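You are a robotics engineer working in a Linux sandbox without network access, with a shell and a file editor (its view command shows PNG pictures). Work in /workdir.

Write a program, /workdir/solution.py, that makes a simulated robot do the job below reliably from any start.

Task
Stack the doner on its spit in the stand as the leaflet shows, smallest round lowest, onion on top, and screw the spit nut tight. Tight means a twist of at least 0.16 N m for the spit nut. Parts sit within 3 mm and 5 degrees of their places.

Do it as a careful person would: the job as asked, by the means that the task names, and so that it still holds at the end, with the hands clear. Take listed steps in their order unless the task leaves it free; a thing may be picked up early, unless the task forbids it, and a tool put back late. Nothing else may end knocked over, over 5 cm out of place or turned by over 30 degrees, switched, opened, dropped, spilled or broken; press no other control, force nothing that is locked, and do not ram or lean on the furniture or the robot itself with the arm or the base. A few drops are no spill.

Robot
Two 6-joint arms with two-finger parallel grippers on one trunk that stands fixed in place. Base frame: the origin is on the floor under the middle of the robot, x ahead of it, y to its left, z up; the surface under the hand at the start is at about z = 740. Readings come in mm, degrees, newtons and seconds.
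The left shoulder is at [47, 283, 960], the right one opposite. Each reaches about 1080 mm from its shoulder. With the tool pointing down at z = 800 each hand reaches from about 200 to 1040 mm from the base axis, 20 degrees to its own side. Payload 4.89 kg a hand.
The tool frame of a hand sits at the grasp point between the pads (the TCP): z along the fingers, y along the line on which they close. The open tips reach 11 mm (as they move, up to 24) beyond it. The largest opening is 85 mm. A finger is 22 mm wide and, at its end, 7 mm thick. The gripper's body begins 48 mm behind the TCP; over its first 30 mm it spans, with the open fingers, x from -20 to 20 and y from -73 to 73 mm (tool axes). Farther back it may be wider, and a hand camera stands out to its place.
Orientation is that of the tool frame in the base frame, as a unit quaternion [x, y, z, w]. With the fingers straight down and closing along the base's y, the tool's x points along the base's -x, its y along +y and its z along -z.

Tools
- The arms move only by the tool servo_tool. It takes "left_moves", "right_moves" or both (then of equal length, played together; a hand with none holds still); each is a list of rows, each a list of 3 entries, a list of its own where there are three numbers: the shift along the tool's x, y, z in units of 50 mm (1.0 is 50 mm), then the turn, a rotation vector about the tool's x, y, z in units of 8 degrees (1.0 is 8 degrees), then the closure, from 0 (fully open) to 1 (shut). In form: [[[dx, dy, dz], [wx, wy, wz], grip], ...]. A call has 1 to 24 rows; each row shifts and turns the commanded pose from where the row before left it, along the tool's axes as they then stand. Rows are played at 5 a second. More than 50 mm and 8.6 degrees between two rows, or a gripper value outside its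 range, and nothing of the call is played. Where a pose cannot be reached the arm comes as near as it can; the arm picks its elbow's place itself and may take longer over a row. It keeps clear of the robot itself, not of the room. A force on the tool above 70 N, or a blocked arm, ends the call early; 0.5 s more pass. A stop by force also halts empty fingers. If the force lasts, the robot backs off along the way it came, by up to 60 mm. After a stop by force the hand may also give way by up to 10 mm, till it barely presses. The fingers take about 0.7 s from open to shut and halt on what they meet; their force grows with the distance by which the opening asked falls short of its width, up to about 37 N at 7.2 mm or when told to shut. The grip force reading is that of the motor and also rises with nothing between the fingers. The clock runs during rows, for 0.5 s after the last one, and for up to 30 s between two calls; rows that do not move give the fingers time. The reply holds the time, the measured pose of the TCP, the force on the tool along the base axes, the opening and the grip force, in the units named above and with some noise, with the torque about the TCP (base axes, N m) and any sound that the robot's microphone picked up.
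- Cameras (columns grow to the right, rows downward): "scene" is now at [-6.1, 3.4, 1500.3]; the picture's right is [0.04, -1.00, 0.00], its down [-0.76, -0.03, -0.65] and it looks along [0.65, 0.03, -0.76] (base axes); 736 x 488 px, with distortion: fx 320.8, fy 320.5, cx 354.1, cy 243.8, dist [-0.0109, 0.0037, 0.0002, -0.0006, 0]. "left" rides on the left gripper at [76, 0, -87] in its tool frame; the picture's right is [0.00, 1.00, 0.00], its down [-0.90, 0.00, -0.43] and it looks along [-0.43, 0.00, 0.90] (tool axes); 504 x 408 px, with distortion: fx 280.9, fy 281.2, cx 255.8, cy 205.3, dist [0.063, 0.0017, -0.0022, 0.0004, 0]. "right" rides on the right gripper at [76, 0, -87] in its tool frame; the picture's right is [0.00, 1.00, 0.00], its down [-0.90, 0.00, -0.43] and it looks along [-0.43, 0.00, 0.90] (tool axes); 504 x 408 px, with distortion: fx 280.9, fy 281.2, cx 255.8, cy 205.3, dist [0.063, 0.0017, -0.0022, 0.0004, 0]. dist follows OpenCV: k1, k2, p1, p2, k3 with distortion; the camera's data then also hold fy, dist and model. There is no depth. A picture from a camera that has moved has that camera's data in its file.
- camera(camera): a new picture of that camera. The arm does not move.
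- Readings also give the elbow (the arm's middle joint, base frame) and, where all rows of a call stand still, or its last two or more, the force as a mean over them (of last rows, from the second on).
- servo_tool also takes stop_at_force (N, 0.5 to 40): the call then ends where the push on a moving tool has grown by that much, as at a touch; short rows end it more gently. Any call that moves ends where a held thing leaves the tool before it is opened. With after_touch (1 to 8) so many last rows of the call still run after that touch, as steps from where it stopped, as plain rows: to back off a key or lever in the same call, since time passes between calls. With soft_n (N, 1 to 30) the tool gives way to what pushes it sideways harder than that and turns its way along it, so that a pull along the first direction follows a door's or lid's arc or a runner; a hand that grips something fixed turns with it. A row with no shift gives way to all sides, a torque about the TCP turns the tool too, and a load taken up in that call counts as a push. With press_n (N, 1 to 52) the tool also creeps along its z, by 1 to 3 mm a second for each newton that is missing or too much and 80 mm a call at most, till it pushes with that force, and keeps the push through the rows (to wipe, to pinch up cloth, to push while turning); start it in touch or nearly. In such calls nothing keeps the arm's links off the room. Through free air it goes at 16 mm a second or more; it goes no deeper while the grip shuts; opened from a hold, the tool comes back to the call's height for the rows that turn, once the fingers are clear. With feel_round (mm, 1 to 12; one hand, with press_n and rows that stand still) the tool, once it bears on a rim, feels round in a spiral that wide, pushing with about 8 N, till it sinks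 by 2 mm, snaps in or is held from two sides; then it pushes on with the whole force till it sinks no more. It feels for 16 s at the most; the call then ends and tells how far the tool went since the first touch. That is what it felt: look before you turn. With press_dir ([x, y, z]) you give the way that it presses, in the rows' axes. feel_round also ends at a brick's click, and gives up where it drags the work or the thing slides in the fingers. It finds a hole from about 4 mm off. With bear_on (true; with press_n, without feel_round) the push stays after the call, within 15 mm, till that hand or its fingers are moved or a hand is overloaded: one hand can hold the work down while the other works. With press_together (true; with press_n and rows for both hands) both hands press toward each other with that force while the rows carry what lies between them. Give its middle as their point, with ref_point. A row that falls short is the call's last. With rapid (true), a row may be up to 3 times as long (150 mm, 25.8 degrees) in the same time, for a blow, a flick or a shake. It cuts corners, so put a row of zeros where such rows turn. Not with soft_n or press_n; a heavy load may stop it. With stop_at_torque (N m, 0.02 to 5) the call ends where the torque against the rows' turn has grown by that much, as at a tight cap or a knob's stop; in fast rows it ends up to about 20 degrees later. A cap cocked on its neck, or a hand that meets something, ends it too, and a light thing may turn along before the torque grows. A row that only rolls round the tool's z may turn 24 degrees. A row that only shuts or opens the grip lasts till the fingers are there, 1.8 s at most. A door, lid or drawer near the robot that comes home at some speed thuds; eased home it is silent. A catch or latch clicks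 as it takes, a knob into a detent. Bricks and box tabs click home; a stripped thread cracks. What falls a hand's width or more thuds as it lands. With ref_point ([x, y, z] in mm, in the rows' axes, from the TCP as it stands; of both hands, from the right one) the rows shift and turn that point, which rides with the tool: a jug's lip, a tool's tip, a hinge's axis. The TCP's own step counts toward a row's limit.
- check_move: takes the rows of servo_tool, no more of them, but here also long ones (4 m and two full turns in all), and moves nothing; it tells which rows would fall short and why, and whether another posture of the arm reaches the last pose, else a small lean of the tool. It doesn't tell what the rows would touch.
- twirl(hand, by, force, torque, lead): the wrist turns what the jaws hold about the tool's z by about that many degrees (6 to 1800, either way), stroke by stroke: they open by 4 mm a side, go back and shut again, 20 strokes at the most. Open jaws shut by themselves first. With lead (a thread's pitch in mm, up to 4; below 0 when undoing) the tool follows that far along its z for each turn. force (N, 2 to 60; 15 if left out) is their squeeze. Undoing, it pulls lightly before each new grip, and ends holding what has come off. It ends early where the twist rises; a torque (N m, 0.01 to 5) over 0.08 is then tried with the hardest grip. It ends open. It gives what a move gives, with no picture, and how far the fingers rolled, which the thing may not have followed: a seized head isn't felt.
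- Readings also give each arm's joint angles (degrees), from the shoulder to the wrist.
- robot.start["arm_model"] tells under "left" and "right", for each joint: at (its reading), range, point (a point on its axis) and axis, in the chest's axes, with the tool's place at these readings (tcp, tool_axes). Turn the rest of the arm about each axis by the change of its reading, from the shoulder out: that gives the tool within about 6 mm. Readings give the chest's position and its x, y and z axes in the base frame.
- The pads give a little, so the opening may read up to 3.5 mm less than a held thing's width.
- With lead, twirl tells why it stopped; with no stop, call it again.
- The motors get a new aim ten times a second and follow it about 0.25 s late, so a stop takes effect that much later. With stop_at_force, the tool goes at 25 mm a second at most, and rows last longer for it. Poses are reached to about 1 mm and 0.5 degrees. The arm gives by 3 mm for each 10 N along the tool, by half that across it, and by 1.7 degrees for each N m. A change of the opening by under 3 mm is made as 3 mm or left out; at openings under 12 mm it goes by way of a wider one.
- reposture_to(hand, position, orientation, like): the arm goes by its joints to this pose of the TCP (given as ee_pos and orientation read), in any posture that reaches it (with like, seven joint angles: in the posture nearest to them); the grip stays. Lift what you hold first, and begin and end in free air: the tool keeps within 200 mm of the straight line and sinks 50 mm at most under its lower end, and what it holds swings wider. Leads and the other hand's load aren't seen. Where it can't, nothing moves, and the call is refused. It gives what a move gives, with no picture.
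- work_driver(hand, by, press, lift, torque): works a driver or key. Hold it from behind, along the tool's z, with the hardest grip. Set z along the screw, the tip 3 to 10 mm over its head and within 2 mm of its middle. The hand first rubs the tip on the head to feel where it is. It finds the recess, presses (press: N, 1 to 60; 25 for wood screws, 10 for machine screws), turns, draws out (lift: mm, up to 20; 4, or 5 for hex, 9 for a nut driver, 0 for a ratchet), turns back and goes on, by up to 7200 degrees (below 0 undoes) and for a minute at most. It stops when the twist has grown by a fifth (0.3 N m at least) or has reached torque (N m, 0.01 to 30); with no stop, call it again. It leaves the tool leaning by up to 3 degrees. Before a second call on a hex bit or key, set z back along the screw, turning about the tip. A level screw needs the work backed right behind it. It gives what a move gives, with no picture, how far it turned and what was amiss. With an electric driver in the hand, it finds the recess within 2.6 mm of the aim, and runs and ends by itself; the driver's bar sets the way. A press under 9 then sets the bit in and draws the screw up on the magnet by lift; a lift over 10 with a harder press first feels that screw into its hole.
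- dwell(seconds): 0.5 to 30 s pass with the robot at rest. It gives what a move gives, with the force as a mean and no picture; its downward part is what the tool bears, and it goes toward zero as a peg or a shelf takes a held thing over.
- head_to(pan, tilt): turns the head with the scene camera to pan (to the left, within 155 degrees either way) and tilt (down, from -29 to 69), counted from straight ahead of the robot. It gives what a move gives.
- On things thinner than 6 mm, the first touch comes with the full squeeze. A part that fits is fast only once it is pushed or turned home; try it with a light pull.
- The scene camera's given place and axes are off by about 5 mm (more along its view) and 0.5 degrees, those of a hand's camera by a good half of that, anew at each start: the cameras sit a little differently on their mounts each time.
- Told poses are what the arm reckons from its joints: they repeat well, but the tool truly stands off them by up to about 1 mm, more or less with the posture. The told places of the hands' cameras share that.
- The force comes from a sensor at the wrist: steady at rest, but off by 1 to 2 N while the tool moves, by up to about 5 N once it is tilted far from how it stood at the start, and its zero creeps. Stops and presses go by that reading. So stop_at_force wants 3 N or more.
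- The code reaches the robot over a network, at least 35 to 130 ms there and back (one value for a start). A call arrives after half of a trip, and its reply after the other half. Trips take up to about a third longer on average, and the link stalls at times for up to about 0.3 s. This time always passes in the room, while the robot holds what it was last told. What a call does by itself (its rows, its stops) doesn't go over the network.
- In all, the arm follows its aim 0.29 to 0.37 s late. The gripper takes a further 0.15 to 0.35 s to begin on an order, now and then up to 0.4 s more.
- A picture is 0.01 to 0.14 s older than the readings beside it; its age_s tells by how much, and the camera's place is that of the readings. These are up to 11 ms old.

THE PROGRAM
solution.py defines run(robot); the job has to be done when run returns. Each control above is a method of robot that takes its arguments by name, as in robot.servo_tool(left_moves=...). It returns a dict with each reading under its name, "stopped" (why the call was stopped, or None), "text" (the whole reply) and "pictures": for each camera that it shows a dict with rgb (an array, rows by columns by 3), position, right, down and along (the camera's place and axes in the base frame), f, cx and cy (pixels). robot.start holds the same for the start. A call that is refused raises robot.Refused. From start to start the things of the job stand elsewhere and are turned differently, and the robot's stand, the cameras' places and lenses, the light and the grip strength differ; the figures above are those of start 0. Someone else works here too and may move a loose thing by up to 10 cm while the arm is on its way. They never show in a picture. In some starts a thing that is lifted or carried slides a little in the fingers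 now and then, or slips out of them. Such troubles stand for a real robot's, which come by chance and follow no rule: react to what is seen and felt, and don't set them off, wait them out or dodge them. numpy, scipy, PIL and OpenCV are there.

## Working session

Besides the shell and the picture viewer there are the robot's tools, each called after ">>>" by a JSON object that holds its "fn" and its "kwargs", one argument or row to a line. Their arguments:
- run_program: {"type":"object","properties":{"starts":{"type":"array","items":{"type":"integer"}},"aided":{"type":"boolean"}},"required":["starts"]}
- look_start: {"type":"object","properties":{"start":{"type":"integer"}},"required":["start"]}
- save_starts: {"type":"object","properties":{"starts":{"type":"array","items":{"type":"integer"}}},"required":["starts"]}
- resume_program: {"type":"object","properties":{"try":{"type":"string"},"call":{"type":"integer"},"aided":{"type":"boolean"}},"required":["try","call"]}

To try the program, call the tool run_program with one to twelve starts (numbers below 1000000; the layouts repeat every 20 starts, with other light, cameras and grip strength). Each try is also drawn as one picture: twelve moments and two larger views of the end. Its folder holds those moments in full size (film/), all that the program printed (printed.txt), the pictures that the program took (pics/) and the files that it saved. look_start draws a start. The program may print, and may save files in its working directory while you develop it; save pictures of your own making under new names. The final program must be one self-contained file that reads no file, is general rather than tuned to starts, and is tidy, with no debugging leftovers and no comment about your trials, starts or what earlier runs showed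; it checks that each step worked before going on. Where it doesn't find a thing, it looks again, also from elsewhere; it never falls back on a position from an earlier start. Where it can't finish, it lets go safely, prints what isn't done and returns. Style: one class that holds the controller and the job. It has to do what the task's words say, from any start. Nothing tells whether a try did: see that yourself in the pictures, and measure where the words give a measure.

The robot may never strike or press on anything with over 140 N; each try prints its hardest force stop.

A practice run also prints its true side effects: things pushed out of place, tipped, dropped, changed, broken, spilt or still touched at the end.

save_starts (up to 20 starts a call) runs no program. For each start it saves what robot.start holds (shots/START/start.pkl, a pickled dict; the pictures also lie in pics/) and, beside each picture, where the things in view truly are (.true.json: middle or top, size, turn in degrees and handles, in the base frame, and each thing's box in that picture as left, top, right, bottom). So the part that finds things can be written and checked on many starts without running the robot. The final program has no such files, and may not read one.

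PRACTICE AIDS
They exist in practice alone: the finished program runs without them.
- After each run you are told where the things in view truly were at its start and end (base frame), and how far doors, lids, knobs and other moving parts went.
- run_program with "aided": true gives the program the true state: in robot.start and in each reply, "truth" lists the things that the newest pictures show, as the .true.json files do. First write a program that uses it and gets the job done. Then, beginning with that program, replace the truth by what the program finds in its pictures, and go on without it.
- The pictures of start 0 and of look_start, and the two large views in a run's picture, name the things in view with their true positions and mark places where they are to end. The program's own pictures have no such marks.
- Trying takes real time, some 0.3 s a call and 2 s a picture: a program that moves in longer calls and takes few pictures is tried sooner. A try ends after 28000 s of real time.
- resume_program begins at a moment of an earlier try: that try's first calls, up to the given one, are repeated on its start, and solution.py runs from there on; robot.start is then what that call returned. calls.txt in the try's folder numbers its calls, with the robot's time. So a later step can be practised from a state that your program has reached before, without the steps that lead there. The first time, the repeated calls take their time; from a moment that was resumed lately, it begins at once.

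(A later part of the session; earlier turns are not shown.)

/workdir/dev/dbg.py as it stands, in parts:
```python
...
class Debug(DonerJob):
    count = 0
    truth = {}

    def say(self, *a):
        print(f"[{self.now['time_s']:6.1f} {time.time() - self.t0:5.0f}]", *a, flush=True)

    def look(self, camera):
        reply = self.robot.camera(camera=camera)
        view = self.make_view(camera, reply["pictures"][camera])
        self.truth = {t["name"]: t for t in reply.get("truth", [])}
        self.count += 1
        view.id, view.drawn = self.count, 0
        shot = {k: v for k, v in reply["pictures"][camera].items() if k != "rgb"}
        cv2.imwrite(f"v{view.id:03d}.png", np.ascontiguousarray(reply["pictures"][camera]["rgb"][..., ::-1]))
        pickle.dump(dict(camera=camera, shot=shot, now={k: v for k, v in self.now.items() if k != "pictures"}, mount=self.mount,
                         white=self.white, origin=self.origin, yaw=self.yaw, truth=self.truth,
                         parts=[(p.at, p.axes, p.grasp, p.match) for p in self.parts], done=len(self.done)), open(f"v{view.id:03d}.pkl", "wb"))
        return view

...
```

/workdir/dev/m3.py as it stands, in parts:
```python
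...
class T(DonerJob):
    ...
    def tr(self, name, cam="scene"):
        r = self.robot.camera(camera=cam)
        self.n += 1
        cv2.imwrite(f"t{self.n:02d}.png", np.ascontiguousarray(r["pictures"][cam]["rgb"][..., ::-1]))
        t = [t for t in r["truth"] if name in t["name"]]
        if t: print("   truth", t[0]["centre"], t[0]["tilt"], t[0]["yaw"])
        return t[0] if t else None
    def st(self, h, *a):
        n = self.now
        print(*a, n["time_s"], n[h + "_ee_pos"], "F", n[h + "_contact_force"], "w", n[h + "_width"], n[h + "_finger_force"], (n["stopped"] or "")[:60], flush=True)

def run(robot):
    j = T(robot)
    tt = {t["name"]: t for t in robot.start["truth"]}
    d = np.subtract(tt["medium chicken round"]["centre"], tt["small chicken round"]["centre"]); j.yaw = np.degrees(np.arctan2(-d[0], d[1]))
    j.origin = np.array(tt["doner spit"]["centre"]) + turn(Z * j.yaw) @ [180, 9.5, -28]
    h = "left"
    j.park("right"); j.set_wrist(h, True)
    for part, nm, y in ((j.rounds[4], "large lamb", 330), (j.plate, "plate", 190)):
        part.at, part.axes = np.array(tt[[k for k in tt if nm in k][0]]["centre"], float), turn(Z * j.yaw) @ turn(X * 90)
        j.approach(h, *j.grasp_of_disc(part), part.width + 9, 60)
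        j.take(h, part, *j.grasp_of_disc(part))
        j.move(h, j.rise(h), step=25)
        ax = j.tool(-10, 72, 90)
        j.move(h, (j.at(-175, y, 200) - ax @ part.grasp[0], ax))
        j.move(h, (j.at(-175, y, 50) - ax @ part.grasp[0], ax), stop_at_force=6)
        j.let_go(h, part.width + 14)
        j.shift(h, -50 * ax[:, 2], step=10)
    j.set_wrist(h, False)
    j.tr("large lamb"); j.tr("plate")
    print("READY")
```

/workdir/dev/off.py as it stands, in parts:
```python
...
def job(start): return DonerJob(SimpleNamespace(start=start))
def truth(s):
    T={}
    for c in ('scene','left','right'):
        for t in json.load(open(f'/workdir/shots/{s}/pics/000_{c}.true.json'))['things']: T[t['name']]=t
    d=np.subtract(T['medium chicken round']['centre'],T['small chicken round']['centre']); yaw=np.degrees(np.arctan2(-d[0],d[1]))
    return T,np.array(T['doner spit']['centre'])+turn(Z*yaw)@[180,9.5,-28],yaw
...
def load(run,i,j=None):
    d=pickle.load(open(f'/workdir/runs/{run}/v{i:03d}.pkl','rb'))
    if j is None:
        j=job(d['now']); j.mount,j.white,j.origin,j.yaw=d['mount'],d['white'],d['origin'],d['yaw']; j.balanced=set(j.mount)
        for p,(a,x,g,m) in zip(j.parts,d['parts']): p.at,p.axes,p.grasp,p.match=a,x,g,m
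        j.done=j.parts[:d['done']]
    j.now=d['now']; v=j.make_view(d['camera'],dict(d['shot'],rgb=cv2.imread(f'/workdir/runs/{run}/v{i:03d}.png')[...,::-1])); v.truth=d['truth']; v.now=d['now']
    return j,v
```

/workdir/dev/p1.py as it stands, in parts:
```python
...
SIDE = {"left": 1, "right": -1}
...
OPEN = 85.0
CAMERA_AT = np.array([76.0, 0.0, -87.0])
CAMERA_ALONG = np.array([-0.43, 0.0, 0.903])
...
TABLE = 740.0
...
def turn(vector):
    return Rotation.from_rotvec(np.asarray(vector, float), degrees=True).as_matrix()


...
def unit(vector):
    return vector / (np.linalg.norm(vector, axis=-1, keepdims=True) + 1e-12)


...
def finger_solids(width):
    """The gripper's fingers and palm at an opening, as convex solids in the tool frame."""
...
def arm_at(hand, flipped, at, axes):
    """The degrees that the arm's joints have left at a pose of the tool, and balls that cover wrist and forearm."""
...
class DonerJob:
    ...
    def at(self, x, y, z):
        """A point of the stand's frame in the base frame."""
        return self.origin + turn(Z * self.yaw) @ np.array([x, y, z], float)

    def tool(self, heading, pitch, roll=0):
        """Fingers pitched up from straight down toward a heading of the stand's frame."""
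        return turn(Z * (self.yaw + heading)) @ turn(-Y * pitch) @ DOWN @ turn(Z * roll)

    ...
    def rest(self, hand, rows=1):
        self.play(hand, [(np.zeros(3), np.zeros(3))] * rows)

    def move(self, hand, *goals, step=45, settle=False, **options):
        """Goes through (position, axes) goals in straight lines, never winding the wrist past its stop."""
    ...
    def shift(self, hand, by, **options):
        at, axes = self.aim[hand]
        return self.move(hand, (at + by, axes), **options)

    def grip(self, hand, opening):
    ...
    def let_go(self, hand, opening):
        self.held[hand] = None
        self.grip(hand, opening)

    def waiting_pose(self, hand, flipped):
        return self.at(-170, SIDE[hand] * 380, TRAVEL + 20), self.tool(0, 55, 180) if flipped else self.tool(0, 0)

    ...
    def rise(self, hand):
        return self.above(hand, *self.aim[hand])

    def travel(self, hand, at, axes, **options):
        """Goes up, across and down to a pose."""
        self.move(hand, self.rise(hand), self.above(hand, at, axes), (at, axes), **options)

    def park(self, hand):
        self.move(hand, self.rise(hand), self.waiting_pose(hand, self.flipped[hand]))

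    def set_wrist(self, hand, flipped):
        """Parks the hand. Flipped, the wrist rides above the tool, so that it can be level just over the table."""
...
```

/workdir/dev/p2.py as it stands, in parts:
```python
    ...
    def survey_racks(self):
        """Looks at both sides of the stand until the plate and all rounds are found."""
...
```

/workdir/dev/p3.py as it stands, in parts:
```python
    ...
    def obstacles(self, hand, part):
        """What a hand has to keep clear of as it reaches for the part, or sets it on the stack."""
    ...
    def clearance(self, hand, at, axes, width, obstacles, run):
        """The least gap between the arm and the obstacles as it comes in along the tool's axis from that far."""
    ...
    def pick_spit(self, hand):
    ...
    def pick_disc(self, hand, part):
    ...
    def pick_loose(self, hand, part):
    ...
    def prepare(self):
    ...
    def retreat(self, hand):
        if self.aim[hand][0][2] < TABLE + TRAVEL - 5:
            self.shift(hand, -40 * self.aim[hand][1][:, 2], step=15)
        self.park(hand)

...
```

>>> {"fn": "run_program", "kwargs": {
  "starts": [3],
  "aided": true
}}

```text
start 3: the program crashed; ended at 27 s after 15 calls; force stops 0; side effects: none; picture: runs/014_start3/film.png
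truly, at the start (base frame, mm): doner spit middle [498.0, -2.0, 768.0], turned 90.0 degrees; spit plate middle [647.0, 191.0, 795.0], turned 0.0 degrees; small lamb round middle [647.0, 315.0, 789.0], turned 0.0 degrees; small chicken round middle [649.0, -317.0, 795.0], turned 0.0 degrees; medium lamb round middle [648.0, -193.0, 801.0], turned 0.0 degrees; medium chicken round middle [647.0, 377.0, 807.0], turned 0.0 degrees; large lamb round middle [647.0, 253.0, 813.0], turned 0.0 degrees; large chicken round middle [649.0, -255.0, 819.0], turned 0.0 degrees; cored onion half middle [525.0, -369.0, 753.0], turned 94.0 degrees; spit nut middle [579.0, -134.0, 754.0], turned -151.0 degrees; leaflet middle [923.0, -1.0, 873.0], turned -71.0 degrees
truly, at the end (base frame, mm): doner spit middle [498.0, -2.0, 768.0], turned 90.0 degrees; spit plate middle [647.0, 191.0, 795.0], turned 0.0 degrees; small lamb round middle [650.0, 315.0, 790.0], turned 1.0 degrees; small chicken round middle [649.0, -317.0, 795.0], turned 0.0 degrees; medium lamb round middle [648.0, -193.0, 801.0], turned 0.0 degrees; medium chicken round middle [652.0, 378.0, 808.0], turned 0.0 degrees; large lamb round middle [539.0, 323.0, 769.0], turned -151.0 degrees; large chicken round middle [649.0, -255.0, 819.0], turned 0.0 degrees; cored onion half middle [525.0, -369.0, 753.0], turned 94.0 degrees; spit nut middle [579.0, -134.0, 754.0], turned -151.0 degrees
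Traceback (most recent call last):
  File "solution.py", line 1095, in run
    j.shift(h, -50 * ax[:, 2], step=10)
    ~~~~~~~^^^^^^^^^^^^^^^^^^^^^^^^^^^^
  File "solution.py", line 245, in shift
    return self.move(hand, (at + by, axes), **options)
           ~~~~~~~~~^^^^^^^^^^^^^^^^^^^^^^^^^^^^^^^^^^
  File "solution.py", line 240, in move
    raise RuntimeError(f"the {hand} hand did not get to its goal: {self.now['stopped'] or 'out of reach'}")
RuntimeError: the left hand did not get to its goal: out of reach
```

```bash
cd /workdir/dev && tail -5 ../runs/014_start3/calls.txt; python3 - <<'EOF'
s=open('m3.py').read()
s=s.replace('ax = j.tool(-10, 72, 90)','ax = j.tool(-50, 68, 90)').replace('j.shift(h, -50 * ax[:, 2], step=10)','j.shift(h, -45 * ax[:, 2], step=10, stop_at_force=30); j.st(h, j.now["text"][-200:])').replace('"large lamb", 330','"large lamb", 380').replace('"plate", 190','"plate", 210').replace('j.at(-175','j.at(-165')
s=s.replace('for part, nm, y in ((j.rounds[4], "large lamb", 380), (j.plate, "plate", 210))','for part, nm, y in ((j.plate, "plate", 200), (j.rounds[4], "large lamb", 380))')
open('m3.py','w').write(s)
EOF
cat p1.py p2.py p3.py m3.py > ../solution.py
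```

```text
11 20.6 s servo_tool
12 23.5 s servo_tool
13 24.4 s servo_tool
14 25.7 s servo_tool
15 26.6 s servo_tool
```

>>> {"fn": "run_program", "kwargs": {
  "starts": [9],
  "aided": true
}}

```text
start 9: the program crashed; ended at 63 s after 28 calls; force stops 0; side effects: none; picture: runs/015_start9/film.png
truly, at the start (base frame, mm): doner spit middle [575.0, 63.0, 768.0], turned 95.0 degrees; spit plate middle [709.0, 267.0, 795.0], turned 5.0 degrees; small lamb round middle [699.0, 391.0, 789.0], turned 5.0 degrees; small chicken round middle [750.0, -239.0, 795.0], turned 5.0 degrees; medium lamb round middle [740.0, -116.0, 801.0], turned 5.0 degrees; medium chicken round middle [694.0, 452.0, 807.0], turned 5.0 degrees; large lamb round middle [704.0, 329.0, 813.0], turned 5.0 degrees; large chicken round middle [745.0, -177.0, 819.0], turned 5.0 degrees; cored onion half middle [678.0, -39.0, 753.0], turned 21.0 degrees; spit nut middle [647.0, -281.0, 754.0], turned 159.0 degrees; leaflet middle [1022.0, 148.0, 873.0], turned -101.0 degrees
truly, at the end (base frame, mm): doner spit middle [575.0, 63.0, 768.0], turned 95.0 degrees; spit plate middle [566.0, 277.0, 742.0], turned -102.0 degrees; small lamb round middle [699.0, 391.0, 789.0], turned 5.0 degrees; small chicken round middle [750.0, -239.0, 795.0], turned 5.0 degrees; medium lamb round middle [740.0, -116.0, 801.0], turned 5.0 degrees; medium chicken round middle [694.0, 452.0, 807.0], turned 5.0 degrees; large lamb round middle [546.0, 463.0, 751.0], turned -79.0 degrees; large chicken round middle [745.0, -177.0, 819.0], turned 5.0 degrees; cored onion half middle [678.0, -39.0, 753.0], turned 21.0 degrees; spit nut middle [647.0, -281.0, 754.0], turned 159.0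 degrees
, 1379.9]
left joints allow a turn about the tool's z of: [180.0, -160.0]
chest position: [0.0, -0.2, 960.1]
chest axes: [[1.0, 0.0, 0.0], [0.0, 1.0, 0.0], [0.0, 0.0, 1.0]]
head pan, tilt: [7.4, 45.4] 33.5 [513.7, 332.3, 824.1] F [1.0, 1.0, -2.5] w 18.0 0.1 
, 1379.9]
left joints allow a turn about the tool's z of: [130.0, -210.0]
chest position: [0.0, -0.2, 960.1]
chest axes: [[1.0, 0.0, 0.0], [0.0, 1.0, 0.0], [0.0, 0.0, 1.0]]
head pan, tilt: [7.4, 45.4] 61.3 [492.9, 518.4, 827.6] F [0.7, 1.1, -3.3] w 36.4 0.0 
Traceback (most recent call last):
  File "solution.py", line 1096, in run
    j.set_wrist(h, False)
    ~~~~~~~~~~~^^^^^^^^^^
  File "solution.py", line 291, in set_wrist
    self.park(hand)
    ~~~~~~~~~^^^^^^
  File "solution.py", line 287, in park
    self.move(hand, self.rise(hand), self.waiting_pose(hand, self.flipped[hand]))
    ~~~~~~~~~^^^^^^^^^^^^^^^^^^^^^^^^^^^^^^^^^^^^^^^^^^^^^^^^^^^^^^^^^^^^^^^^^^^^
  File "solution.py", line 240, in move
    raise RuntimeError(f"the {hand} hand did not get to its goal: {self.now['stopped'] or 'out of reach'}")
RuntimeError: the left hand did not get to its goal: out of reach
```

```bash
cd /workdir/dev && cat ../runs/015_start9/calls.txt | tail -12 | tr '\n' ';'; python3 - <<'EOF'
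from off import *
j=job(pickle.load(open('/workdir/shots/9/start.pkl','rb')));T,j.origin,j.yaw=truth(9)
ax=j.tool(-50,68,90)
for p in ([492.9, 518.4, 827.6],[492.9, 518.4, 1040],[513.7, 332.3, 824.1]): print(arm_at('left',True,np.array(p),ax)[0])
print(j.waiting_pose('left',True)[0], arm_at('left',True,*j.waiting_pose('left',True))[0])
EOF
python3 - <<'EOF'
s=open('/workdir/dev/m3.py').read()
s=s[:s.index('def run')]+'''
def run(robot):
    j = T(robot); h = "left"
    j.origin, j.yaw = np.array([753.5, 88.0, 740]), 5.0
    j.flipped[h] = True; j.opening[h] = 36
    print(j.now["left_joint angles"], j.now["left_elbow"])
    for g in (j.rise(h), j.waiting_pose(h, True)):
        j.move(h, g, stop_at_force=40); j.st(h, g[0]); print(j.now["left_joint angles"], j.now["left_elbow"], j.now["text"][-150:])
'''
open('/workdir/dev/m4.py','w').write(s)
EOF
cat p1.py p2.py p3.py m4.py > ../solution.py
```

```text
17 39.0 s servo_tool;18 39.0 s camera;19 39.9 s servo_tool;20 42.8 s servo_tool;21 44.8 s servo_tool;22 45.7 s servo_tool;23 48.1 s servo_tool;24 50.8 s servo_tool;25 57.5 s servo_tool;26 58.8 s servo_tool;27 61.3 s servo_tool;28 62.6 s servo_tool;11.269010774649189
-4.478466897363546
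12.508151714796153
[ 553.5   452.03 1060.  ] 43.6015427905196
```

>>> {"fn": "resume_program", "kwargs": {
  "try": "015_start9",
  "call": 27,
  "aided": true
}}

```text
start 9: the program ran to its end; ended at 75 s after 2 calls; force stops 0; side effects: none; picture: runs/016_start9/film.png
truly, at the start (base frame, mm): doner spit middle [575.0, 63.0, 768.0], turned 95.0 degrees; spit plate middle [709.0, 267.0, 795.0], turned 5.0 degrees; small lamb round middle [699.0, 391.0, 789.0], turned 5.0 degrees; small chicken round middle [750.0, -239.0, 795.0], turned 5.0 degrees; medium lamb round middle [740.0, -116.0, 801.0], turned 5.0 degrees; medium chicken round middle [694.0, 452.0, 807.0], turned 5.0 degrees; large lamb round middle [704.0, 329.0, 813.0], turned 5.0 degrees; large chicken round middle [745.0, -177.0, 819.0], turned 5.0 degrees; cored onion half middle [678.0, -39.0, 753.0], turned 21.0 degrees; spit nut middle [647.0, -281.0, 754.0], turned 159.0 degrees; leaflet middle [1022.0, 148.0, 873.0], turned -101.0 degrees
truly, at the end (base frame, mm): doner spit middle [575.0, 63.0, 768.0], turned 95.0 degrees; spit plate middle [566.0, 277.0, 742.0], turned -102.0 degrees; small lamb round middle [699.0, 391.0, 789.0], turned 5.0 degrees; small chicken round middle [750.0, -239.0, 795.0], turned 5.0 degrees; medium lamb round middle [740.0, -116.0, 801.0], turned 5.0 degrees; medium chicken round middle [694.0, 452.0, 807.0], turned 5.0 degrees; large lamb round middle [546.0, 463.0, 751.0], turned -79.0 degrees; large chicken round middle [745.0, -177.0, 819.0], turned 5.0 degrees; cored onion half middle [678.0, -39.0, 753.0], turned 21.0 degrees; spit nut middle [647.0, -281.0, 754.0], turned 159.0 degrees
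[-64.0, 50.1, 0.0, 114.6, -54.6, -28.8, -43.1] [208.9, 709.8, 1233.0]
[ 356.38  487.37 1040.  ] 66.3 [435.2, 504.9, 917.1] F [0.8, 1.2, -3.0] w 36.4 0.0 
[-72.6, 35.5, 0.0, 127.2, -66.5, -34.8, -54.7] [140.9, 654.0, 1305.9] s z of: [120.0, -230.0]
chest position: [0.0, -0.2, 960.1]
chest axes: [[1.0, 0.0, 0.0], [0.0, 1.0, 0.0], [0.0, 0.0, 1.0]]
head pan, tilt: [7.4, 45.4]
[ 551.03  451.74 1060.  ] 74.7 [551.5, 451.4, 1059.7] F [2.2, 0.0, -2.0] w 36.4 0.1 
[-29.8, -7.3, 0.0, 112.5, -22.8, -70.0, -15.1] [17.0, 387.2, 1381.9] s z of: [160.0, -190.0]
chest position: [0.0, -0.2, 960.1]
chest axes: [[1.0, 0.0, 0.0], [0.0, 1.0, 0.0], [0.0, 0.0, 1.0]]
head pan, tilt: [7.4, 45.4]
```

```bash
cd /workdir/dev && python3 - <<'EOF'
s=open('/workdir/dev/m3.py').read()
s=s[:s.index('def run')]+'''
def pinch(j, h, part, nm, heading, theta, d, short, hole):
    t = j.tr(nm)
    c = np.array(t["centre"], float)
    ax = j.tool(heading, theta)
    face = np.sqrt(hole ** 2 - min(d / np.sin(np.radians(2 * theta)), hole - 1) ** 2)
    wall = part.radius - face
    tip = finger_solids(wall)[1][:, 2].max()
    corner = np.array([-11, 0, tip])
    v = unit(ax[:, 2] * (1, 1, 0))
    mid = d * (1 / np.tan(np.radians(theta)) - np.tan(np.radians(theta))) / 2
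    at = c + Z * (part.height / 2 - d) - mid * v - ax[:, 1] * (face + part.radius) / 2 - ax @ corner
    j.opening[h] = wall + 10
    j.travel(h, at + 25 * Z, ax, settle=True)
    j.tr(nm, h)
    j.move(h, (at, ax), stop_at_force=4); j.st(h, "down", at, wall)
    j.grip(h, max(0, wall - short)); j.st(h, "shut"); j.tr(nm, h)
    j.shift(h, 20 * Z, step=8); j.rest(h, 2); j.st(h, "lift"); j.tr(nm, h)
    j.shift(h, 100 * Z, step=25); j.rest(h, 2); j.st(h, "high"); j.tr(nm, h)
    j.shift(h, 60 * Y, step=25); j.shift(h, -60 * Y, step=25); j.st(h, "shaken"); j.tr(nm, h)
    j.shift(h, -120 * Z, step=25, stop_at_force=5)
    j.grip(h, wall + 10); j.shift(h, 30 * Z); j.park(h)

def run(robot):
    j = T(robot); h = "left"
    j.origin, j.yaw = np.array([753.5, 88.0, 740]), 5.0
    j.flipped[h] = True; j.opening[h] = 36
    j.set_wrist(h, False)
    pinch(j, h, j.rounds[4], "large lamb", 0, 45, 6, 4, 10.7)
    pinch(j, h, j.plate, "plate", 0, 45, 3.5, 20, 8.9)
'''
open('/workdir/dev/m4.py','w').write(s)
EOF
cat p1.py p2.py p3.py m4.py > ../solution.py
```

```text
(no output)
```

>>> {"fn": "resume_program", "kwargs": {
  "try": "016_start9",
  "call": 29,
  "aided": true
}}

```text
start 9: the program ran to its end; ended at 132 s after 40 calls; force stops 0; side effects: none; picture: runs/017_start9/film.png
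truly, at the start (base frame, mm): doner spit middle [575.0, 63.0, 768.0], turned 95.0 degrees; spit plate middle [709.0, 267.0, 795.0], turned 5.0 degrees; small lamb round middle [699.0, 391.0, 789.0], turned 5.0 degrees; small chicken round middle [750.0, -239.0, 795.0], turned 5.0 degrees; medium lamb round middle [740.0, -116.0, 801.0], turned 5.0 degrees; medium chicken round middle [694.0, 452.0, 807.0], turned 5.0 degrees; large lamb round middle [704.0, 329.0, 813.0], turned 5.0 degrees; large chicken round middle [745.0, -177.0, 819.0], turned 5.0 degrees; cored onion half middle [678.0, -39.0, 753.0], turned 21.0 degrees; spit nut middle [647.0, -281.0, 754.0], turned 159.0 degrees; leaflet middle [1022.0, 148.0, 873.0], turned -101.0 degrees
truly, at the end (base frame, mm): doner spit middle [575.0, 63.0, 768.0], turned 95.0 degrees; spit plate middle [570.0, 270.0, 742.0], turned -95.0 degrees; small lamb round middle [699.0, 391.0, 789.0], turned 5.0 degrees; small chicken round middle [750.0, -239.0, 795.0], turned 5.0 degrees; medium lamb round middle [740.0, -116.0, 801.0], turned 5.0 degrees; medium chicken round middle [694.0, 452.0, 807.0], turned 5.0 degrees; large lamb round middle [547.0, 463.0, 751.0], turned -79.0 degrees; large chicken round middle [745.0, -177.0, 819.0], turned 5.0 degrees; cored onion half middle [678.0, -39.0, 753.0], turned 21.0 degrees; spit nut middle [647.0, -281.0, 754.0], turned 159.0 degrees
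   truth [546.0, 463.0, 751.0] 0 -79.0
   truth [546.0, 463.0, 751.0] 0 -79.0
down [528.   422.85 761.88] 59.14054177728683 85.3 [526.5, 423.9, 780.4] F [2.3, 0.3, 0.3] w 69.6 0.1 stopped in row 1 (left hand): the force on the tool changed 
shut 86.7 [526.9, 423.6, 782.5] F [0.3, -1.4, 3.5] w 55.9 1.6 
   truth [547.0, 463.0, 751.0] 0 -79.0
lift 89.2 [527.6, 423.9, 800.8] F [2.0, 0.0, -1.4] w 55.6 0.0 
   truth [547.0, 463.0, 751.0] 0 -79.0
high 92.1 [527.1, 424.1, 900.5] F [2.0, -0.1, -1.4] w 55.6 0.0 
   truth [547.0, 463.0, 751.0] 0 -79.0
shaken 94.8 [527.4, 424.1, 900.6] F [1.7, 0.4, -1.5] w 55.6 0.0 
   truth [547.0, 463.0, 751.0] 0 -79.0
   truth [566.0, 277.0, 742.0] 0 -102.0
   truth [566.0, 277.0, 742.0] 0 -102.0
down [544.97 245.96 748.6 ] 41.817090981808484 111.2 [545.5, 245.6, 765.7] F [1.9, 0.4, 0.2] w 51.6 0.2 stopped in row 1 (left hand): the force on the tool changed 
shut 112.5 [544.9, 246.1, 768.2] F [1.1, 1.2, 5.8] w 22.1 1.8 
   truth [569.0, 270.0, 742.0] 0 -95.0
lift 115.0 [544.7, 246.2, 785.7] F [2.2, 0.5, -1.3] w 21.6 0.0 
   truth [569.0, 270.0, 742.0] 0 -95.0
high 117.9 [544.2, 246.2, 885.4] F [1.7, 0.4, -1.3] w 21.6 0.1 
   truth [569.0, 270.0, 742.0] 0 -95.0
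shaken 120.6 [544.4, 245.7, 885.9] F [2.0, 0.5, -1.0] w 21.6 0.1 
   truth [569.0, 270.0, 742.0] 0 -95.0
```

```bash
cd /workdir/dev && sed -i 's/ax = j.tool(heading, theta)/ax = j.tool(0, 0, heading) @ turn(Y * theta)/; s/"large lamb", 0, 45/"large lamb", 70, 45/; s/"plate", 0, 45/"plate", 70, 45/' m4.py && cat p1.py p2.py p3.py m4.py > ../solution.py && python3 - <<'EOF'
from off import *
j=job(pickle.load(open('/workdir/shots/9/start.pkl','rb')));T,j.origin,j.yaw=truth(9)
for roll in (-110,-70,0,70,110):
    ax=j.tool(0,0,roll)@turn(Y*45); print(roll,ax[:,2],[round(arm_at('left',False,np.array(p),ax)[0]) for p in ([546,463,770],[546,463,1040],[566,277,760])])
EOF
```

```text
-110 [ 0.29 -0.64 -0.71] [30, 38, 25]
-70 [-0.19 -0.68 -0.71] [51, 45, 43]
0 [-0.7  -0.06 -0.71] [44, 35, 41]
70 [-0.29  0.64 -0.71] [39, 39, 47]
110 [ 0.19  0.68 -0.71] [30, 37, 35]
```

>>> {"fn": "resume_program", "kwargs": {
  "try": "016_start9",
  "call": 29,
  "aided": true
}}

```text
start 9: the program crashed; ended at 90 s after 10 calls; force stops 0; side effects: none; picture: runs/018_start9/film.png
truly, at the start (base frame, mm): doner spit middle [575.0, 63.0, 768.0], turned 95.0 degrees; spit plate middle [709.0, 267.0, 795.0], turned 5.0 degrees; small lamb round middle [699.0, 391.0, 789.0], turned 5.0 degrees; small chicken round middle [750.0, -239.0, 795.0], turned 5.0 degrees; medium lamb round middle [740.0, -116.0, 801.0], turned 5.0 degrees; medium chicken round middle [694.0, 452.0, 807.0], turned 5.0 degrees; large lamb round middle [704.0, 329.0, 813.0], turned 5.0 degrees; large chicken round middle [745.0, -177.0, 819.0], turned 5.0 degrees; cored onion half middle [678.0, -39.0, 753.0], turned 21.0 degrees; spit nut middle [647.0, -281.0, 754.0], turned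 159.0 degrees; leaflet middle [1022.0, 148.0, 873.0], turned -101.0 degrees
truly, at the end (base frame, mm): doner spit middle [575.0, 63.0, 768.0], turned 95.0 degrees; spit plate middle [566.0, 277.0, 742.0], turned -102.0 degrees; small chicken round middle [750.0, -239.0, 795.0], turned 5.0 degrees; medium lamb round middle [740.0, -116.0, 801.0], turned 5.0 degrees; medium chicken round middle [694.0, 452.0, 807.0], turned 5.0 degrees; large lamb round middle [546.0, 463.0, 751.0], turned -79.0 degrees; large chicken round middle [745.0, -177.0, 819.0], turned 5.0 degrees; cored onion half middle [678.0, -39.0, 753.0], turned 21.0 degrees; spit nut middle [647.0, -281.0, 754.0], turned 159.0 degrees
   truth [546.0, 463.0, 751.0] 0 -79.0
   truth [546.0, 463.0, 751.0] 0 -79.0
down [513.65 441.43 777.43] 59.14054177728683 86.5 [513.3, 441.8, 777.1] F [1.6, -0.4, -0.8] w 69.6 0.1 
shut 88.7 [513.6, 441.6, 777.5] F [3.2, -0.6, 0.7] w 56.9 4.7 
   truth [546.0, 463.0, 751.0] 0 -79.0
Traceback (most recent call last):
  File "solution.py", line 1107, in run
    pinch(j, h, j.rounds[4], "large lamb", 70, 45, 6, 4, 10.7)
    ~~~~~^^^^^^^^^^^^^^^^^^^^^^^^^^^^^^^^^^^^^^^^^^^^^^^^^^^^^
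  File "solution.py", line 1096, in pinch
    j.shift(h, 20 * Z, step=8); j.rest(h, 2); j.st(h, "lift"); j.tr(nm, h)
    ~~~~~~~^^^^^^^^^^^^^^^^^^^
  File "solution.py", line 245, in shift
    return self.move(hand, (at + by, axes), **options)
           ~~~~~~~~~^^^^^^^^^^^^^^^^^^^^^^^^^^^^^^^^^^
  File "solution.py", line 240, in move
    raise RuntimeError(f"the {hand} hand did not get to its goal: {self.now['stopped'] or 'out of reach'}")
RuntimeError: the left hand did not get to its goal: stopped in row 3 (left hand): the held thing left the tool; the commanded pose is now the measured one
```

```bash
cd /workdir/dev && python3 - <<'EOF'
s=open('m4.py').read()
a=s.index('    j.shift(h, 20 * Z, step=8)'); b=s.index('def run')
s=s[:a]+'''    for by, step, what in ((20 * Z, 8, "lift"), (100 * Z, 25, "high"), (60 * Y, 25, "side"), (-60 * Y, 25, "back")):
        j.shift(h, by, step=step, stop_at_force=40)
        if j.now["stopped"] or what in ("lift", "back"):
            j.st(h, what); j.tr(nm, h)
        if j.now["stopped"]:
            break
    else:
        j.shift(h, -120 * Z, step=25, stop_at_force=5)
    j.grip(h, wall + 10); j.shift(h, 30 * Z)

'''+s[b:]
s=s.replace('j.tr(nm, h)\n    j.move(h, (at, ax)','j.move(h, (at, ax)').replace('j.st(h, "shut"); j.tr(nm, h)','j.st(h, "shut")').replace('t = j.tr(nm)','print("--", nm, theta, d, short); t = j.tr(nm, h)')
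s=s[:s.index('    pinch(j, h, j.rounds[4]')]+'''    for a in ((45, 6, 9), (45, 8, 10), (45, 4, 9), (45, 7, 40)):
        pinch(j, h, j.rounds[4], "large lamb", 70, *a, 10.7)
    j.park(h)
    pinch(j, h, j.plate, "plate", 70, 45, 3.3, 20, 8.9)
'''
open('m4.py','w').write(s)
EOF
cat p1.py p2.py p3.py m4.py > ../solution.py
```

```text
(no output)
```

>>> {"fn": "resume_program", "kwargs": {
  "try": "016_start9",
  "call": 29,
  "aided": true
}}

```text
start 9: the program ran to its end; ended at 228 s after 73 calls; force stops 0; side effects: none; picture: runs/019_start9/film.png
truly, at the start (base frame, mm): doner spit middle [575.0, 63.0, 768.0], turned 95.0 degrees; spit plate middle [709.0, 267.0, 795.0], turned 5.0 degrees; small lamb round middle [699.0, 391.0, 789.0], turned 5.0 degrees; small chicken round middle [750.0, -239.0, 795.0], turned 5.0 degrees; medium lamb round middle [740.0, -116.0, 801.0], turned 5.0 degrees; medium chicken round middle [694.0, 452.0, 807.0], turned 5.0 degrees; large lamb round middle [704.0, 329.0, 813.0], turned 5.0 degrees; large chicken round middle [745.0, -177.0, 819.0], turned 5.0 degrees; cored onion half middle [678.0, -39.0, 753.0], turned 21.0 degrees; spit nut middle [647.0, -281.0, 754.0], turned 159.0 degrees; leaflet middle [1022.0, 148.0, 873.0], turned -101.0 degrees
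truly, at the end (base frame, mm): doner spit middle [575.0, 63.0, 768.0], turned 95.0 degrees; spit plate middle [566.0, 277.0, 742.0], turned -102.0 degrees; small lamb round middle [699.0, 391.0, 789.0], turned 5.0 degrees; small chicken round middle [750.0, -239.0, 795.0], turned 5.0 degrees; medium lamb round middle [740.0, -116.0, 801.0], turned 5.0 degrees; medium chicken round middle [694.0, 452.0, 807.0], turned 5.0 degrees; large lamb round middle [548.0, 466.0, 751.0], turned -79.0 degrees; large chicken round middle [745.0, -177.0, 819.0], turned 5.0 degrees; cored onion half middle [678.0, -39.0, 753.0], turned 21.0 degrees; spit nut middle [647.0, -281.0, 754.0], turned 159.0 degrees
-- large lamb 45 6 9
   truth [546.0, 463.0, 751.0] 0 -79.0
down [513.65 441.43 777.43] 59.14054177728683 86.5 [513.0, 442.5, 777.0] F [1.6, -0.1, -0.7] w 69.6 0.1 
shut 88.8 [513.6, 442.0, 778.1] F [1.4, -1.7, -0.8] w 55.2 17.1 
lift 90.3 [512.9, 442.8, 797.2] F [2.2, -0.7, -3.9] w 54.8 16.7 
   truth [545.0, 464.0, 770.0] 0 -79.0
back 101.3 [513.2, 442.5, 897.9] F [1.4, -0.1, -4.2] w 54.8 16.5 
   truth [545.0, 464.0, 870.0] 0 -79.0
-- large lamb 45 8 10
   truth [546.0, 464.0, 751.0] 0 -79.0
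down [514.33 443.07 775.14] 60.89436843060379 114.4 [514.9, 443.7, 775.4] F [1.2, -0.5, -0.7] w 69.6 0.1 
shut 117.3 [514.3, 442.8, 776.5] F [0.6, -0.7, 2.9] w 55.9 19.8 
lift 118.8 [514.4, 443.2, 795.0] F [1.8, -0.5, -4.0] w 54.8 16.6 
   truth [546.0, 464.0, 768.0] 1 -79.0
back 129.8 [514.8, 443.5, 894.6] F [1.6, 0.1, -4.2] w 54.8 16.3 
   truth [546.0, 465.0, 867.0] 1 -79.0
-- large lamb 45 4 9
   truth [548.0, 465.0, 751.0] 0 -79.0
down [515.24 443.05 779.6 ] 58.075787184869526 143.1 [515.3, 443.0, 780.0] F [2.0, -0.2, -0.7] w 68.4 0.0 
shut 145.9 [515.5, 442.5, 780.5] F [0.9, -0.8, 0.6] w 54.4 19.2 
lift 147.5 [514.5, 443.3, 799.9] F [1.9, 0.3, -4.3] w 54.0 17.7 
   truth [547.0, 465.0, 770.0] 0 -79.0
back 158.5 [515.3, 443.6, 899.9] F [1.7, -0.5, -4.2] w 54.0 18.0 
   truth [547.0, 465.0, 870.0] 0 -79.0
-- large lamb 45 7 40
   truth [548.0, 465.0, 751.0] 0 -79.0
down [515.95 443.71 776.31] 59.90741079752593 171.6 [515.8, 444.1, 776.1] F [1.7, -0.6, -0.5] w 68.8 0.0 
shut 174.4 [516.2, 443.2, 777.8] F [2.5, -0.4, 1.7] w 54.4 33.9 
lift 176.0 [515.7, 443.8, 796.3] F [1.7, 0.0, -3.5] w 54.4 33.0 
   truth [548.0, 465.0, 770.0] 0 -79.0
back 187.0 [516.0, 444.8, 896.7] F [1.5, -0.5, -4.1] w 54.4 32.9 
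   truth [548.0, 466.0, 870.0] 0 -79.0
-- plate 45 3.3 20
   truth [566.0, 277.0, 742.0] 0 -102.0
down [543.02 257.34 764.36] 41.73440867209127 205.6 [542.5, 257.7, 764.7] F [1.7, -0.6, -0.8] w 51.6 0.0 
shut 208.0 [542.6, 257.8, 764.8] F [2.3, 0.1, 0.3] w 40.0 36.9 
lift 209.6 [542.9, 257.5, 784.9] F [1.3, -0.4, -3.3] w 40.0 36.7 
   truth [566.0, 277.0, 762.0] 0 -102.0
back 220.5 [542.8, 257.6, 885.0] F [2.1, 0.0, -3.2] w 40.0 36.4 
   truth [566.0, 277.0, 862.0] 0 -102.0
```

```bash
cd /workdir/dev
python3 - <<'EOF'
s=open('dbg.py').read()
s=s.replace("done=len(self.done)), open","done=len(self.done), fixtures=self.fixtures, tag=self.tag), open").replace("    count = 0\n","    count = 0\n    tag = None\n")
open('dbg.py','w').write(s)
s=open('off.py').read()
s=s.replace("j.done=j.parts[:d['done']]","j.done=j.parts[:d['done']]; j.fixtures=d.get('fixtures',[])").replace("v.now=d['now']","v.now=d['now']; v.tag=d.get('tag')")
open('off.py','w').write(s)
EOF
cat > m5.py <<'EOF'

class Collect(Debug):
    def true(self, part):
        t = [t for n, t in self.truth.items() if part.name in n and not (part.name == "spit" and n != "doner spit")]
        return t[0] if t else None

    def drop(self, hand, part, rng):
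        at, axes = self.aim[hand]
        small = part in (self.onion, self.nut)
        up = np.r_[at[:2], TABLE + rng.uniform(150, 300)]
        if small or rng.random() < 0.5:
            self.move(hand, (up, axes), step=25)
            if small or rng.random() < 0.5:
                self.move(hand, (up + np.r_[rng.uniform(-25, 25, 2), 0], axes @ turn(rng.uniform(-1, 1, 3) * (30 if small else 12))), stop_at_force=30)
        else:
            self.move(hand, self.rise(hand), step=25)
            at, axes = self.aim[hand]
            self.move(hand, (at + np.r_[rng.uniform(-110, 0), rng.uniform(-80, 80), 0], axes @ turn(Z * rng.uniform(-70, 70))), stop_at_force=30)
        self.last = self.aim[hand][0]
        self.let_go(hand, 80)
        part.match = 0
        self.move(hand, self.rise(hand), stop_at_force=30)
        for h in SIDE:
            self.park(h)
        self.tag = (part.name, "scene", self.last)
        self.look("scene")
        t = self.true(part)
        self.say("DROPPED", part.name, t and (t["centre"], t["tilt"]))
        if not t or t["centre"][2] < 700:
            return
        c = np.array(t["centre"], float) + np.r_[rng.normal(0, 10, 2), 0]
        h = "left" if (c - self.origin) @ turn(Z * self.yaw)[:, 1] > 0 else "right"
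        was = self.flipped[h]
        self.set_wrist(h, False)
        self.opening[h] = OPEN
        match, part.at = part.match, np.array(t["centre"], float)
        for k, heading in enumerate((0, 85, -85)):
            for share, dist in [(s, d) for s in (1, .7, .4) for d in range(0, 200, 40)]:
                axes = self.tool(heading * share, 15)
                at = c - axes @ (CAMERA_AT + (200 + max(part.radius, part.height / 2) + dist) * CAMERA_ALONG)
                if self.clearance(h, at, axes, OPEN, self.obstacles(h, part), 0) > 25:
                    self.travel(h, at, axes, settle=True)
                    self.tag = (part.name, "near", c)
                    self.look(h)
                    break
        self.tag = None
        self.set_wrist(h, was)

    def build(self):
        rng = np.random.default_rng(int(self.now["left_ee_pos"][0] * 10))
        self.prepare()
        self.pick_spit("right")
        self.drop("right", self.spit, rng)
        for part in (self.onion, self.nut):
            try:
                self.pick_loose("right", part)
                self.drop("right", part, rng)
            except (InterruptedError, RuntimeError) as e:
                self.say("ERR", e); self.retreat("right")
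        self.set_wrist("right", True)
        self.survey_racks()
        for part in (self.plate, *self.rounds):
            hand = "left" if (part.at - self.origin) @ turn(Z * self.yaw)[:, 1] > 0 else "right"
            try:
                self.pick_disc(hand, part)
                self.drop(hand, part, rng)
            except (InterruptedError, RuntimeError) as e:
                self.say("ERR", e); self.retreat(hand)


def run(robot):
    job = Collect(robot)
    job.t0 = time.time()
    try:
        job.build()
    except Exception:
        traceback.print_exc(file=sys.stdout)
    print(" " * 2500 + "|")
EOF
cat p1.py p2.py p3.py dbg.py m5.py > ../solution.py && python3 -m py_compile ../solution.py
```

```text
(no output)
```

>>> {"fn": "run_program", "kwargs": {
  "starts": [2,4,6,7,12,15],
  "aided": true
}}

```text
start 2: the program ran to its end; ended at 496 s after 270 calls; force stops 0; side effects: dn spit on the floor; dn round1 on the floor; dn round5 was dropped, not set down; dn round1 was dropped, not set down; dn plate was dropped, not set down; dn round0 was dropped, not set down; picture: runs/020_start2/film.png
truly, at the start (base frame, mm): doner spit middle [522.0, -100.0, 768.0], turned 96.0 degrees; spit plate middle [652.0, 107.0, 795.0], turned 6.0 degrees; small lamb round middle [639.0, 231.0, 789.0], turned 6.0 degrees; small chicken round middle [704.0, -398.0, 795.0], turned 6.0 degrees; medium lamb round middle [691.0, -275.0, 801.0], turned 6.0 degrees; medium chicken round middle [632.0, 292.0, 807.0], turned 6.0 degrees; large lamb round middle [645.0, 169.0, 813.0], turned 6.0 degrees; large chicken round middle [698.0, -336.0, 819.0], turned 6.0 degrees; cored onion half middle [691.0, -471.0, 753.0], turned 89.0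 degrees; spit nut middle [563.0, -318.0, 754.0], turned 164.0 degrees
truly, at the end (base frame, mm): spit plate middle [654.0, 56.0, 760.0], turned -68.0 degrees; small lamb round middle [642.0, 231.0, 789.0], turned -174.0 degrees; medium lamb round middle [695.0, -274.0, 801.0], turned -174.0 degrees; medium chicken round middle [646.0, 381.0, 754.0], turned -121.0 degrees; large lamb round middle [780.0, 270.0, 751.0], turned -174.0 degrees; large chicken round middle [674.0, -371.0, 820.0], turned 6.0 degrees; cored onion half middle [691.0, -471.0, 753.0], turned 89.0 degrees; spit nut middle [580.0, -335.0, 754.0], turned -127.0 degrees
                                                                                                                                                                                                                                                                                                                                                                                                                                                                                                                                                                                                                                                                                                                                                                                                                                                                                                                                                                                                                                                                                                                                                                                                                                                                                                                                                                                                                                                                                                                                                                                                                                                                                                                                                                                                               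                                                                                                                                                                                                                                                                                                                                                                                                                                                                                                                                                                                                                                                                                                                                                                                   |

start 4: the program ran to its end; ended at 526 s after 288 calls; force stops 0; side effects: dn spit on the floor; dn round4 on the floor; dn round3 was dropped, not set down; dn spit was dropped, not set down; dn plate was dropped, not set down; dn round2 was dropped, not set down; picture: runs/020_start4/film.png
truly, at the start (base frame, mm): doner spit middle [510.0, -27.0, 768.0], turned 84.0 degrees; spit plate middle [680.0, 149.0, 795.0], turned -6.0 degrees; small lamb round middle [694.0, 272.0, 789.0], turned -6.0 degrees; small chicken round middle [625.0, -356.0, 795.0], turned -6.0 degrees; medium lamb round middle [639.0, -233.0, 801.0], turned -6.0 degrees; medium chicken round middle [700.0, 334.0, 807.0], turned -6.0 degrees; large lamb round middle [687.0, 210.0, 813.0], turned -6.0 degrees; large chicken round middle [632.0, -295.0, 819.0], turned -6.0 degrees; cored onion half middle [613.0, -165.0, 753.0], turned -159.0 degrees; spit nut middle [495.0, -260.0, 754.0], turned 120.0 degrees; leaflet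 middle [972.0, -189.0, 873.0], turned -84.0 degrees
truly, at the end (base frame, mm): spit plate middle [587.0, 278.0, 745.0], turned 159.0 degrees; small lamb round middle [697.0, 271.0, 789.0], turned -6.0 degrees; small chicken round middle [628.0, -359.0, 796.0], turned 168.0 degrees; medium lamb round middle [634.0, -186.0, 784.0], turned -87.0 degrees; medium chicken round middle [665.0, 385.0, 775.0], turned -171.0 degrees; large lamb round middle [227.0, 173.0, 38.0], turned 104.0 degrees; large chicken round middle [637.0, -309.0, 820.0], turned 69.0 degrees; cored onion half middle [639.0, -142.0, 753.0], turned 172.0 degrees; spit nut middle [493.0, -424.0, 754.0], turned 152.0 degrees
                                                                                                                                                                                                                                                                                                                                                                                                                                                                                                                                                                                                                                                                                                                                                                                                                                                                                                                                                                                                                                                                                                                                                                                                                                                                                                                                                                                                                                                                                                                                                                                                                                                                                                                                                           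                                                                                                                                                                                                                                                                                                                                                                                                                                                                                                                                                                                                                                                                                                                                                                                                                                       |

start 6: the program ran to its end; ended at 533 s after 281 calls; force stops 0; side effects: dn nut on the floor; dn round0 was dropped, not set down; dn round2 was dropped, not set down; dn spit was dropped, not set down; dn round3 was dropped, not set down; dn round1 was dropped, not set down; picture: runs/020_start6/film.png
truly, at the start (base frame, mm): doner spit middle [511.0, -68.0, 768.0], turned 83.0 degrees; spit plate middle [682.0, 107.0, 795.0], turned -7.0 degrees; small lamb round middle [696.0, 230.0, 789.0], turned -7.0 degrees; small chicken round middle [624.0, -398.0, 795.0], turned -7.0 degrees; medium lamb round middle [638.0, -275.0, 801.0], turned -7.0 degrees; medium chicken round middle [703.0, 292.0, 807.0], turned -7.0 degrees; large lamb round middle [689.0, 168.0, 813.0], turned -7.0 degrees; large chicken round middle [631.0, -336.0, 819.0], turned -7.0 degrees; cored onion half middle [761.0, -216.0, 753.0], turned 137.0 degrees; spit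 nut middle [512.0, -388.0, 754.0], turned -134.0 degrees
truly, at the end (base frame, mm): doner spit middle [509.0, -67.0, 770.0], turned 173.0 degrees; spit plate middle [678.0, 105.0, 795.0], turned 16.0 degrees; small lamb round middle [516.0, 134.0, 784.0], turned -1.0 degrees; small chicken round middle [626.0, -398.0, 796.0], turned 172.0 degrees; medium lamb round middle [639.0, -275.0, 802.0], turned -7.0 degrees; medium chicken round middle [686.0, 208.0, 827.0], turned 58.0 degrees; large lamb round middle [689.0, 165.0, 813.0], turned 12.0 degrees; large chicken round middle [423.0, -330.0, 751.0], turned -44.0 degrees; cored onion half middle [682.0, -203.0, 753.0], turned 163.0 degrees
                                                                                                                                                                                                                                                                                                                                                                                                                                                                                                                                                                                                                                                                                                                                                                                                                                                                                                                                                                                                                                                                                                                                                                                                                                                                                                                                                                                                                                                                                                                                                                                                                                                                                                                                                        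                                                                                                                                                                                                                                                                                                                                                                                                                                                                                                                                                                                                                                                                                                                                                                                                                                          |

start 7: the program ran to its end; ended at 431 s after 241 calls; force stops 0; side effects: dn plate on the floor; dn round4 on the floor; dn onion on the floor; dn plate was dropped, not set down; dn round2 was dropped, not set down; dn round5 was dropped, not set down; picture: runs/020_start7/film.png
truly, at the start (base frame, mm): doner spit middle [583.0, 55.0, 768.0], turned 93.0 degrees; spit plate middle [723.0, 255.0, 795.0], turned 3.0 degrees; small lamb round middle [717.0, 379.0, 789.0], turned 3.0 degrees; small chicken round middle [749.0, -252.0, 795.0], turned 3.0 degrees; medium lamb round middle [743.0, -128.0, 801.0], turned 3.0 degrees; medium chicken round middle [714.0, 441.0, 807.0], turned 3.0 degrees; large lamb round middle [720.0, 317.0, 813.0], turned 3.0 degrees; large chicken round middle [746.0, -190.0, 819.0], turned 3.0 degrees; cored onion half middle [548.0, -116.0, 753.0], turned -168.0 degrees; spit nut middle [764.0, -321.0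, 754.0], turned -87.0 degrees
truly, at the end (base frame, mm): doner spit middle [559.0, 48.0, 753.0], turned 22.0 degrees; small lamb round middle [716.0, 380.0, 790.0], turned 3.0 degrees; small chicken round middle [1186.0, -248.0, 790.0], turned 180.0 degrees; medium lamb round middle [737.0, -60.0, 770.0], turned -161.0 degrees; medium chicken round middle [710.0, 440.0, 808.0], turned 3.0 degrees; large lamb round middle [247.0, 841.0, 68.0], turned 83.0 degrees; large chicken round middle [787.0, -34.0, 783.0], turned -93.0 degrees; spit nut middle [764.0, -321.0, 754.0], turned -87.0 degrees
                                                                                                                                                                                                                                                                                                                                                                                                                                                                                                                                                                                                                                                                                                                                                                                                                                                                                                                                                                                                                                                                                                                                                                                                                                                                                                                                                                                                                                                                                                                                                                                                                                                                                                                                                                                                                                                             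                                                                                                                                                                                                                                                                                                                                                                                                                                                                                                                                                                                                                                                                                                                                     |

start 12: the program ran to its end; ended at 526 s after 287 calls; force stops 0; side effects: dn spit on the floor; dn plate was dropped, not set down; dn round2 was dropped, not set down; dn spit was dropped, not set down; picture: runs/020_start12/film.png
truly, at the start (base frame, mm): doner spit middle [493.0, 51.0, 768.0], turned 92.0 degrees; spit plate middle [637.0, 249.0, 795.0], turned 2.0 degrees; small lamb round middle [633.0, 373.0, 789.0], turned 2.0 degrees; small chicken round middle [653.0, -259.0, 795.0], turned 2.0 degrees; medium lamb round middle [649.0, -135.0, 801.0], turned 2.0 degrees; medium chicken round middle [631.0, 435.0, 807.0], turned 2.0 degrees; large lamb round middle [635.0, 311.0, 813.0], turned 2.0 degrees; large chicken round middle [651.0, -197.0, 819.0], turned 2.0 degrees; cored onion half middle [577.0, -334.0, 753.0], turned 74.0 degrees; spit nut middle [462.0, -126.0, 754.0], turned -32.0 degrees
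truly, at the end (base frame, mm): spit plate middle [630.0, 160.0, 748.0], turned 69.0 degrees; small lamb round middle [623.0, 352.0, 806.0], turned 73.0 degrees; small chicken round middle [655.0, -258.0, 796.0], turned -178.0 degrees; medium lamb round middle [653.0, -134.0, 801.0], turned -178.0 degrees; medium chicken round middle [605.0, 497.0, 771.0], turned -65.0 degrees; large lamb round middle [635.0, 307.0, 813.0], turned 21.0 degrees; large chicken round middle [648.0, -198.0, 820.0], turned 2.0 degrees; cored onion half middle [551.0, -299.0, 753.0], turned -70.0 degrees; spit nut middle [560.0, -189.0, 754.0], turned 155.0 degrees
                                                                                                                                                                                                                                                                                                                                                                                                                                                                                                                                                                                                                                                                                                                                                                                                                                                                                                                                                                                                                                                                                                                                                                                                                                                                                                                                                                                                                                                                                                                                                                                                                                                                                                                                                                                                                 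                                                                                                                                                                                                                                                                                                                                                                                                                                                                                                                                                                                                                                                                                                                                                                                 |

start 15: the program ran to its end; ended at 536 s after 293 calls; force stops 0; side effects: dn round3 was dropped, not set down; dn round2 was dropped, not set down; dn spit was dropped, not set down; dn round4 was dropped, not set down; dn round1 was dropped, not set down; dn plate was dropped, not set down; picture: runs/020_start15/film.png
truly, at the start (base frame, mm): doner spit middle [593.0, -44.0, 768.0], turned 85.0 degrees; spit plate middle [760.0, 134.0, 795.0], turned -5.0 degrees; small lamb round middle [772.0, 258.0, 789.0], turned -5.0 degrees; small chicken round middle [714.0, -372.0, 795.0], turned -5.0 degrees; medium lamb round middle [725.0, -248.0, 801.0], turned -5.0 degrees; medium chicken round middle [777.0, 319.0, 807.0], turned -5.0 degrees; large lamb round middle [766.0, 196.0, 813.0], turned -5.0 degrees; large chicken round middle [720.0, -310.0, 819.0], turned -5.0 degrees; cored onion half middle [554.0, -412.0, 753.0], turned -104.0 degrees; spit nut middle [728.0, -190.0, 754.0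], turned 50.0 degrees
truly, at the end (base frame, mm): doner spit middle [669.0, -77.0, 753.0], turned -71.0 degrees; spit plate middle [706.0, 64.0, 759.0], turned 64.0 degrees; small lamb round middle [790.0, 284.0, 787.0], turned -130.0 degrees; small chicken round middle [712.0, -372.0, 796.0], turned 174.0 degrees; medium lamb round middle [612.0, -287.0, 754.0], turned 122.0 degrees; medium chicken round middle [676.0, 515.0, 751.0], turned 114.0 degrees; large lamb round middle [764.0, 196.0, 814.0], turned -5.0 degrees; large chicken round middle [685.0, -198.0, 782.0], turned -67.0 degrees; cored onion half middle [501.0, -389.0, 753.0], turned -158.0 degrees; spit nut middle [725.0, -178.0, 757.0], turned 64.0 degrees
                                                                                                                                                                                                                                                                                                                                                                                                                                                                                                                                                                                                                                                                                                                                                                                                                                                                                                                                                                                                                                                                                                                                                                                                                                                                                                                                                                                                                                                                                                                                                                                                                                                                                                                          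                                                                                                                                                                                                                                                                                                                                                                                                                                                                                                                                                                                                                                                                                                                                                                                                                                                                        |
```

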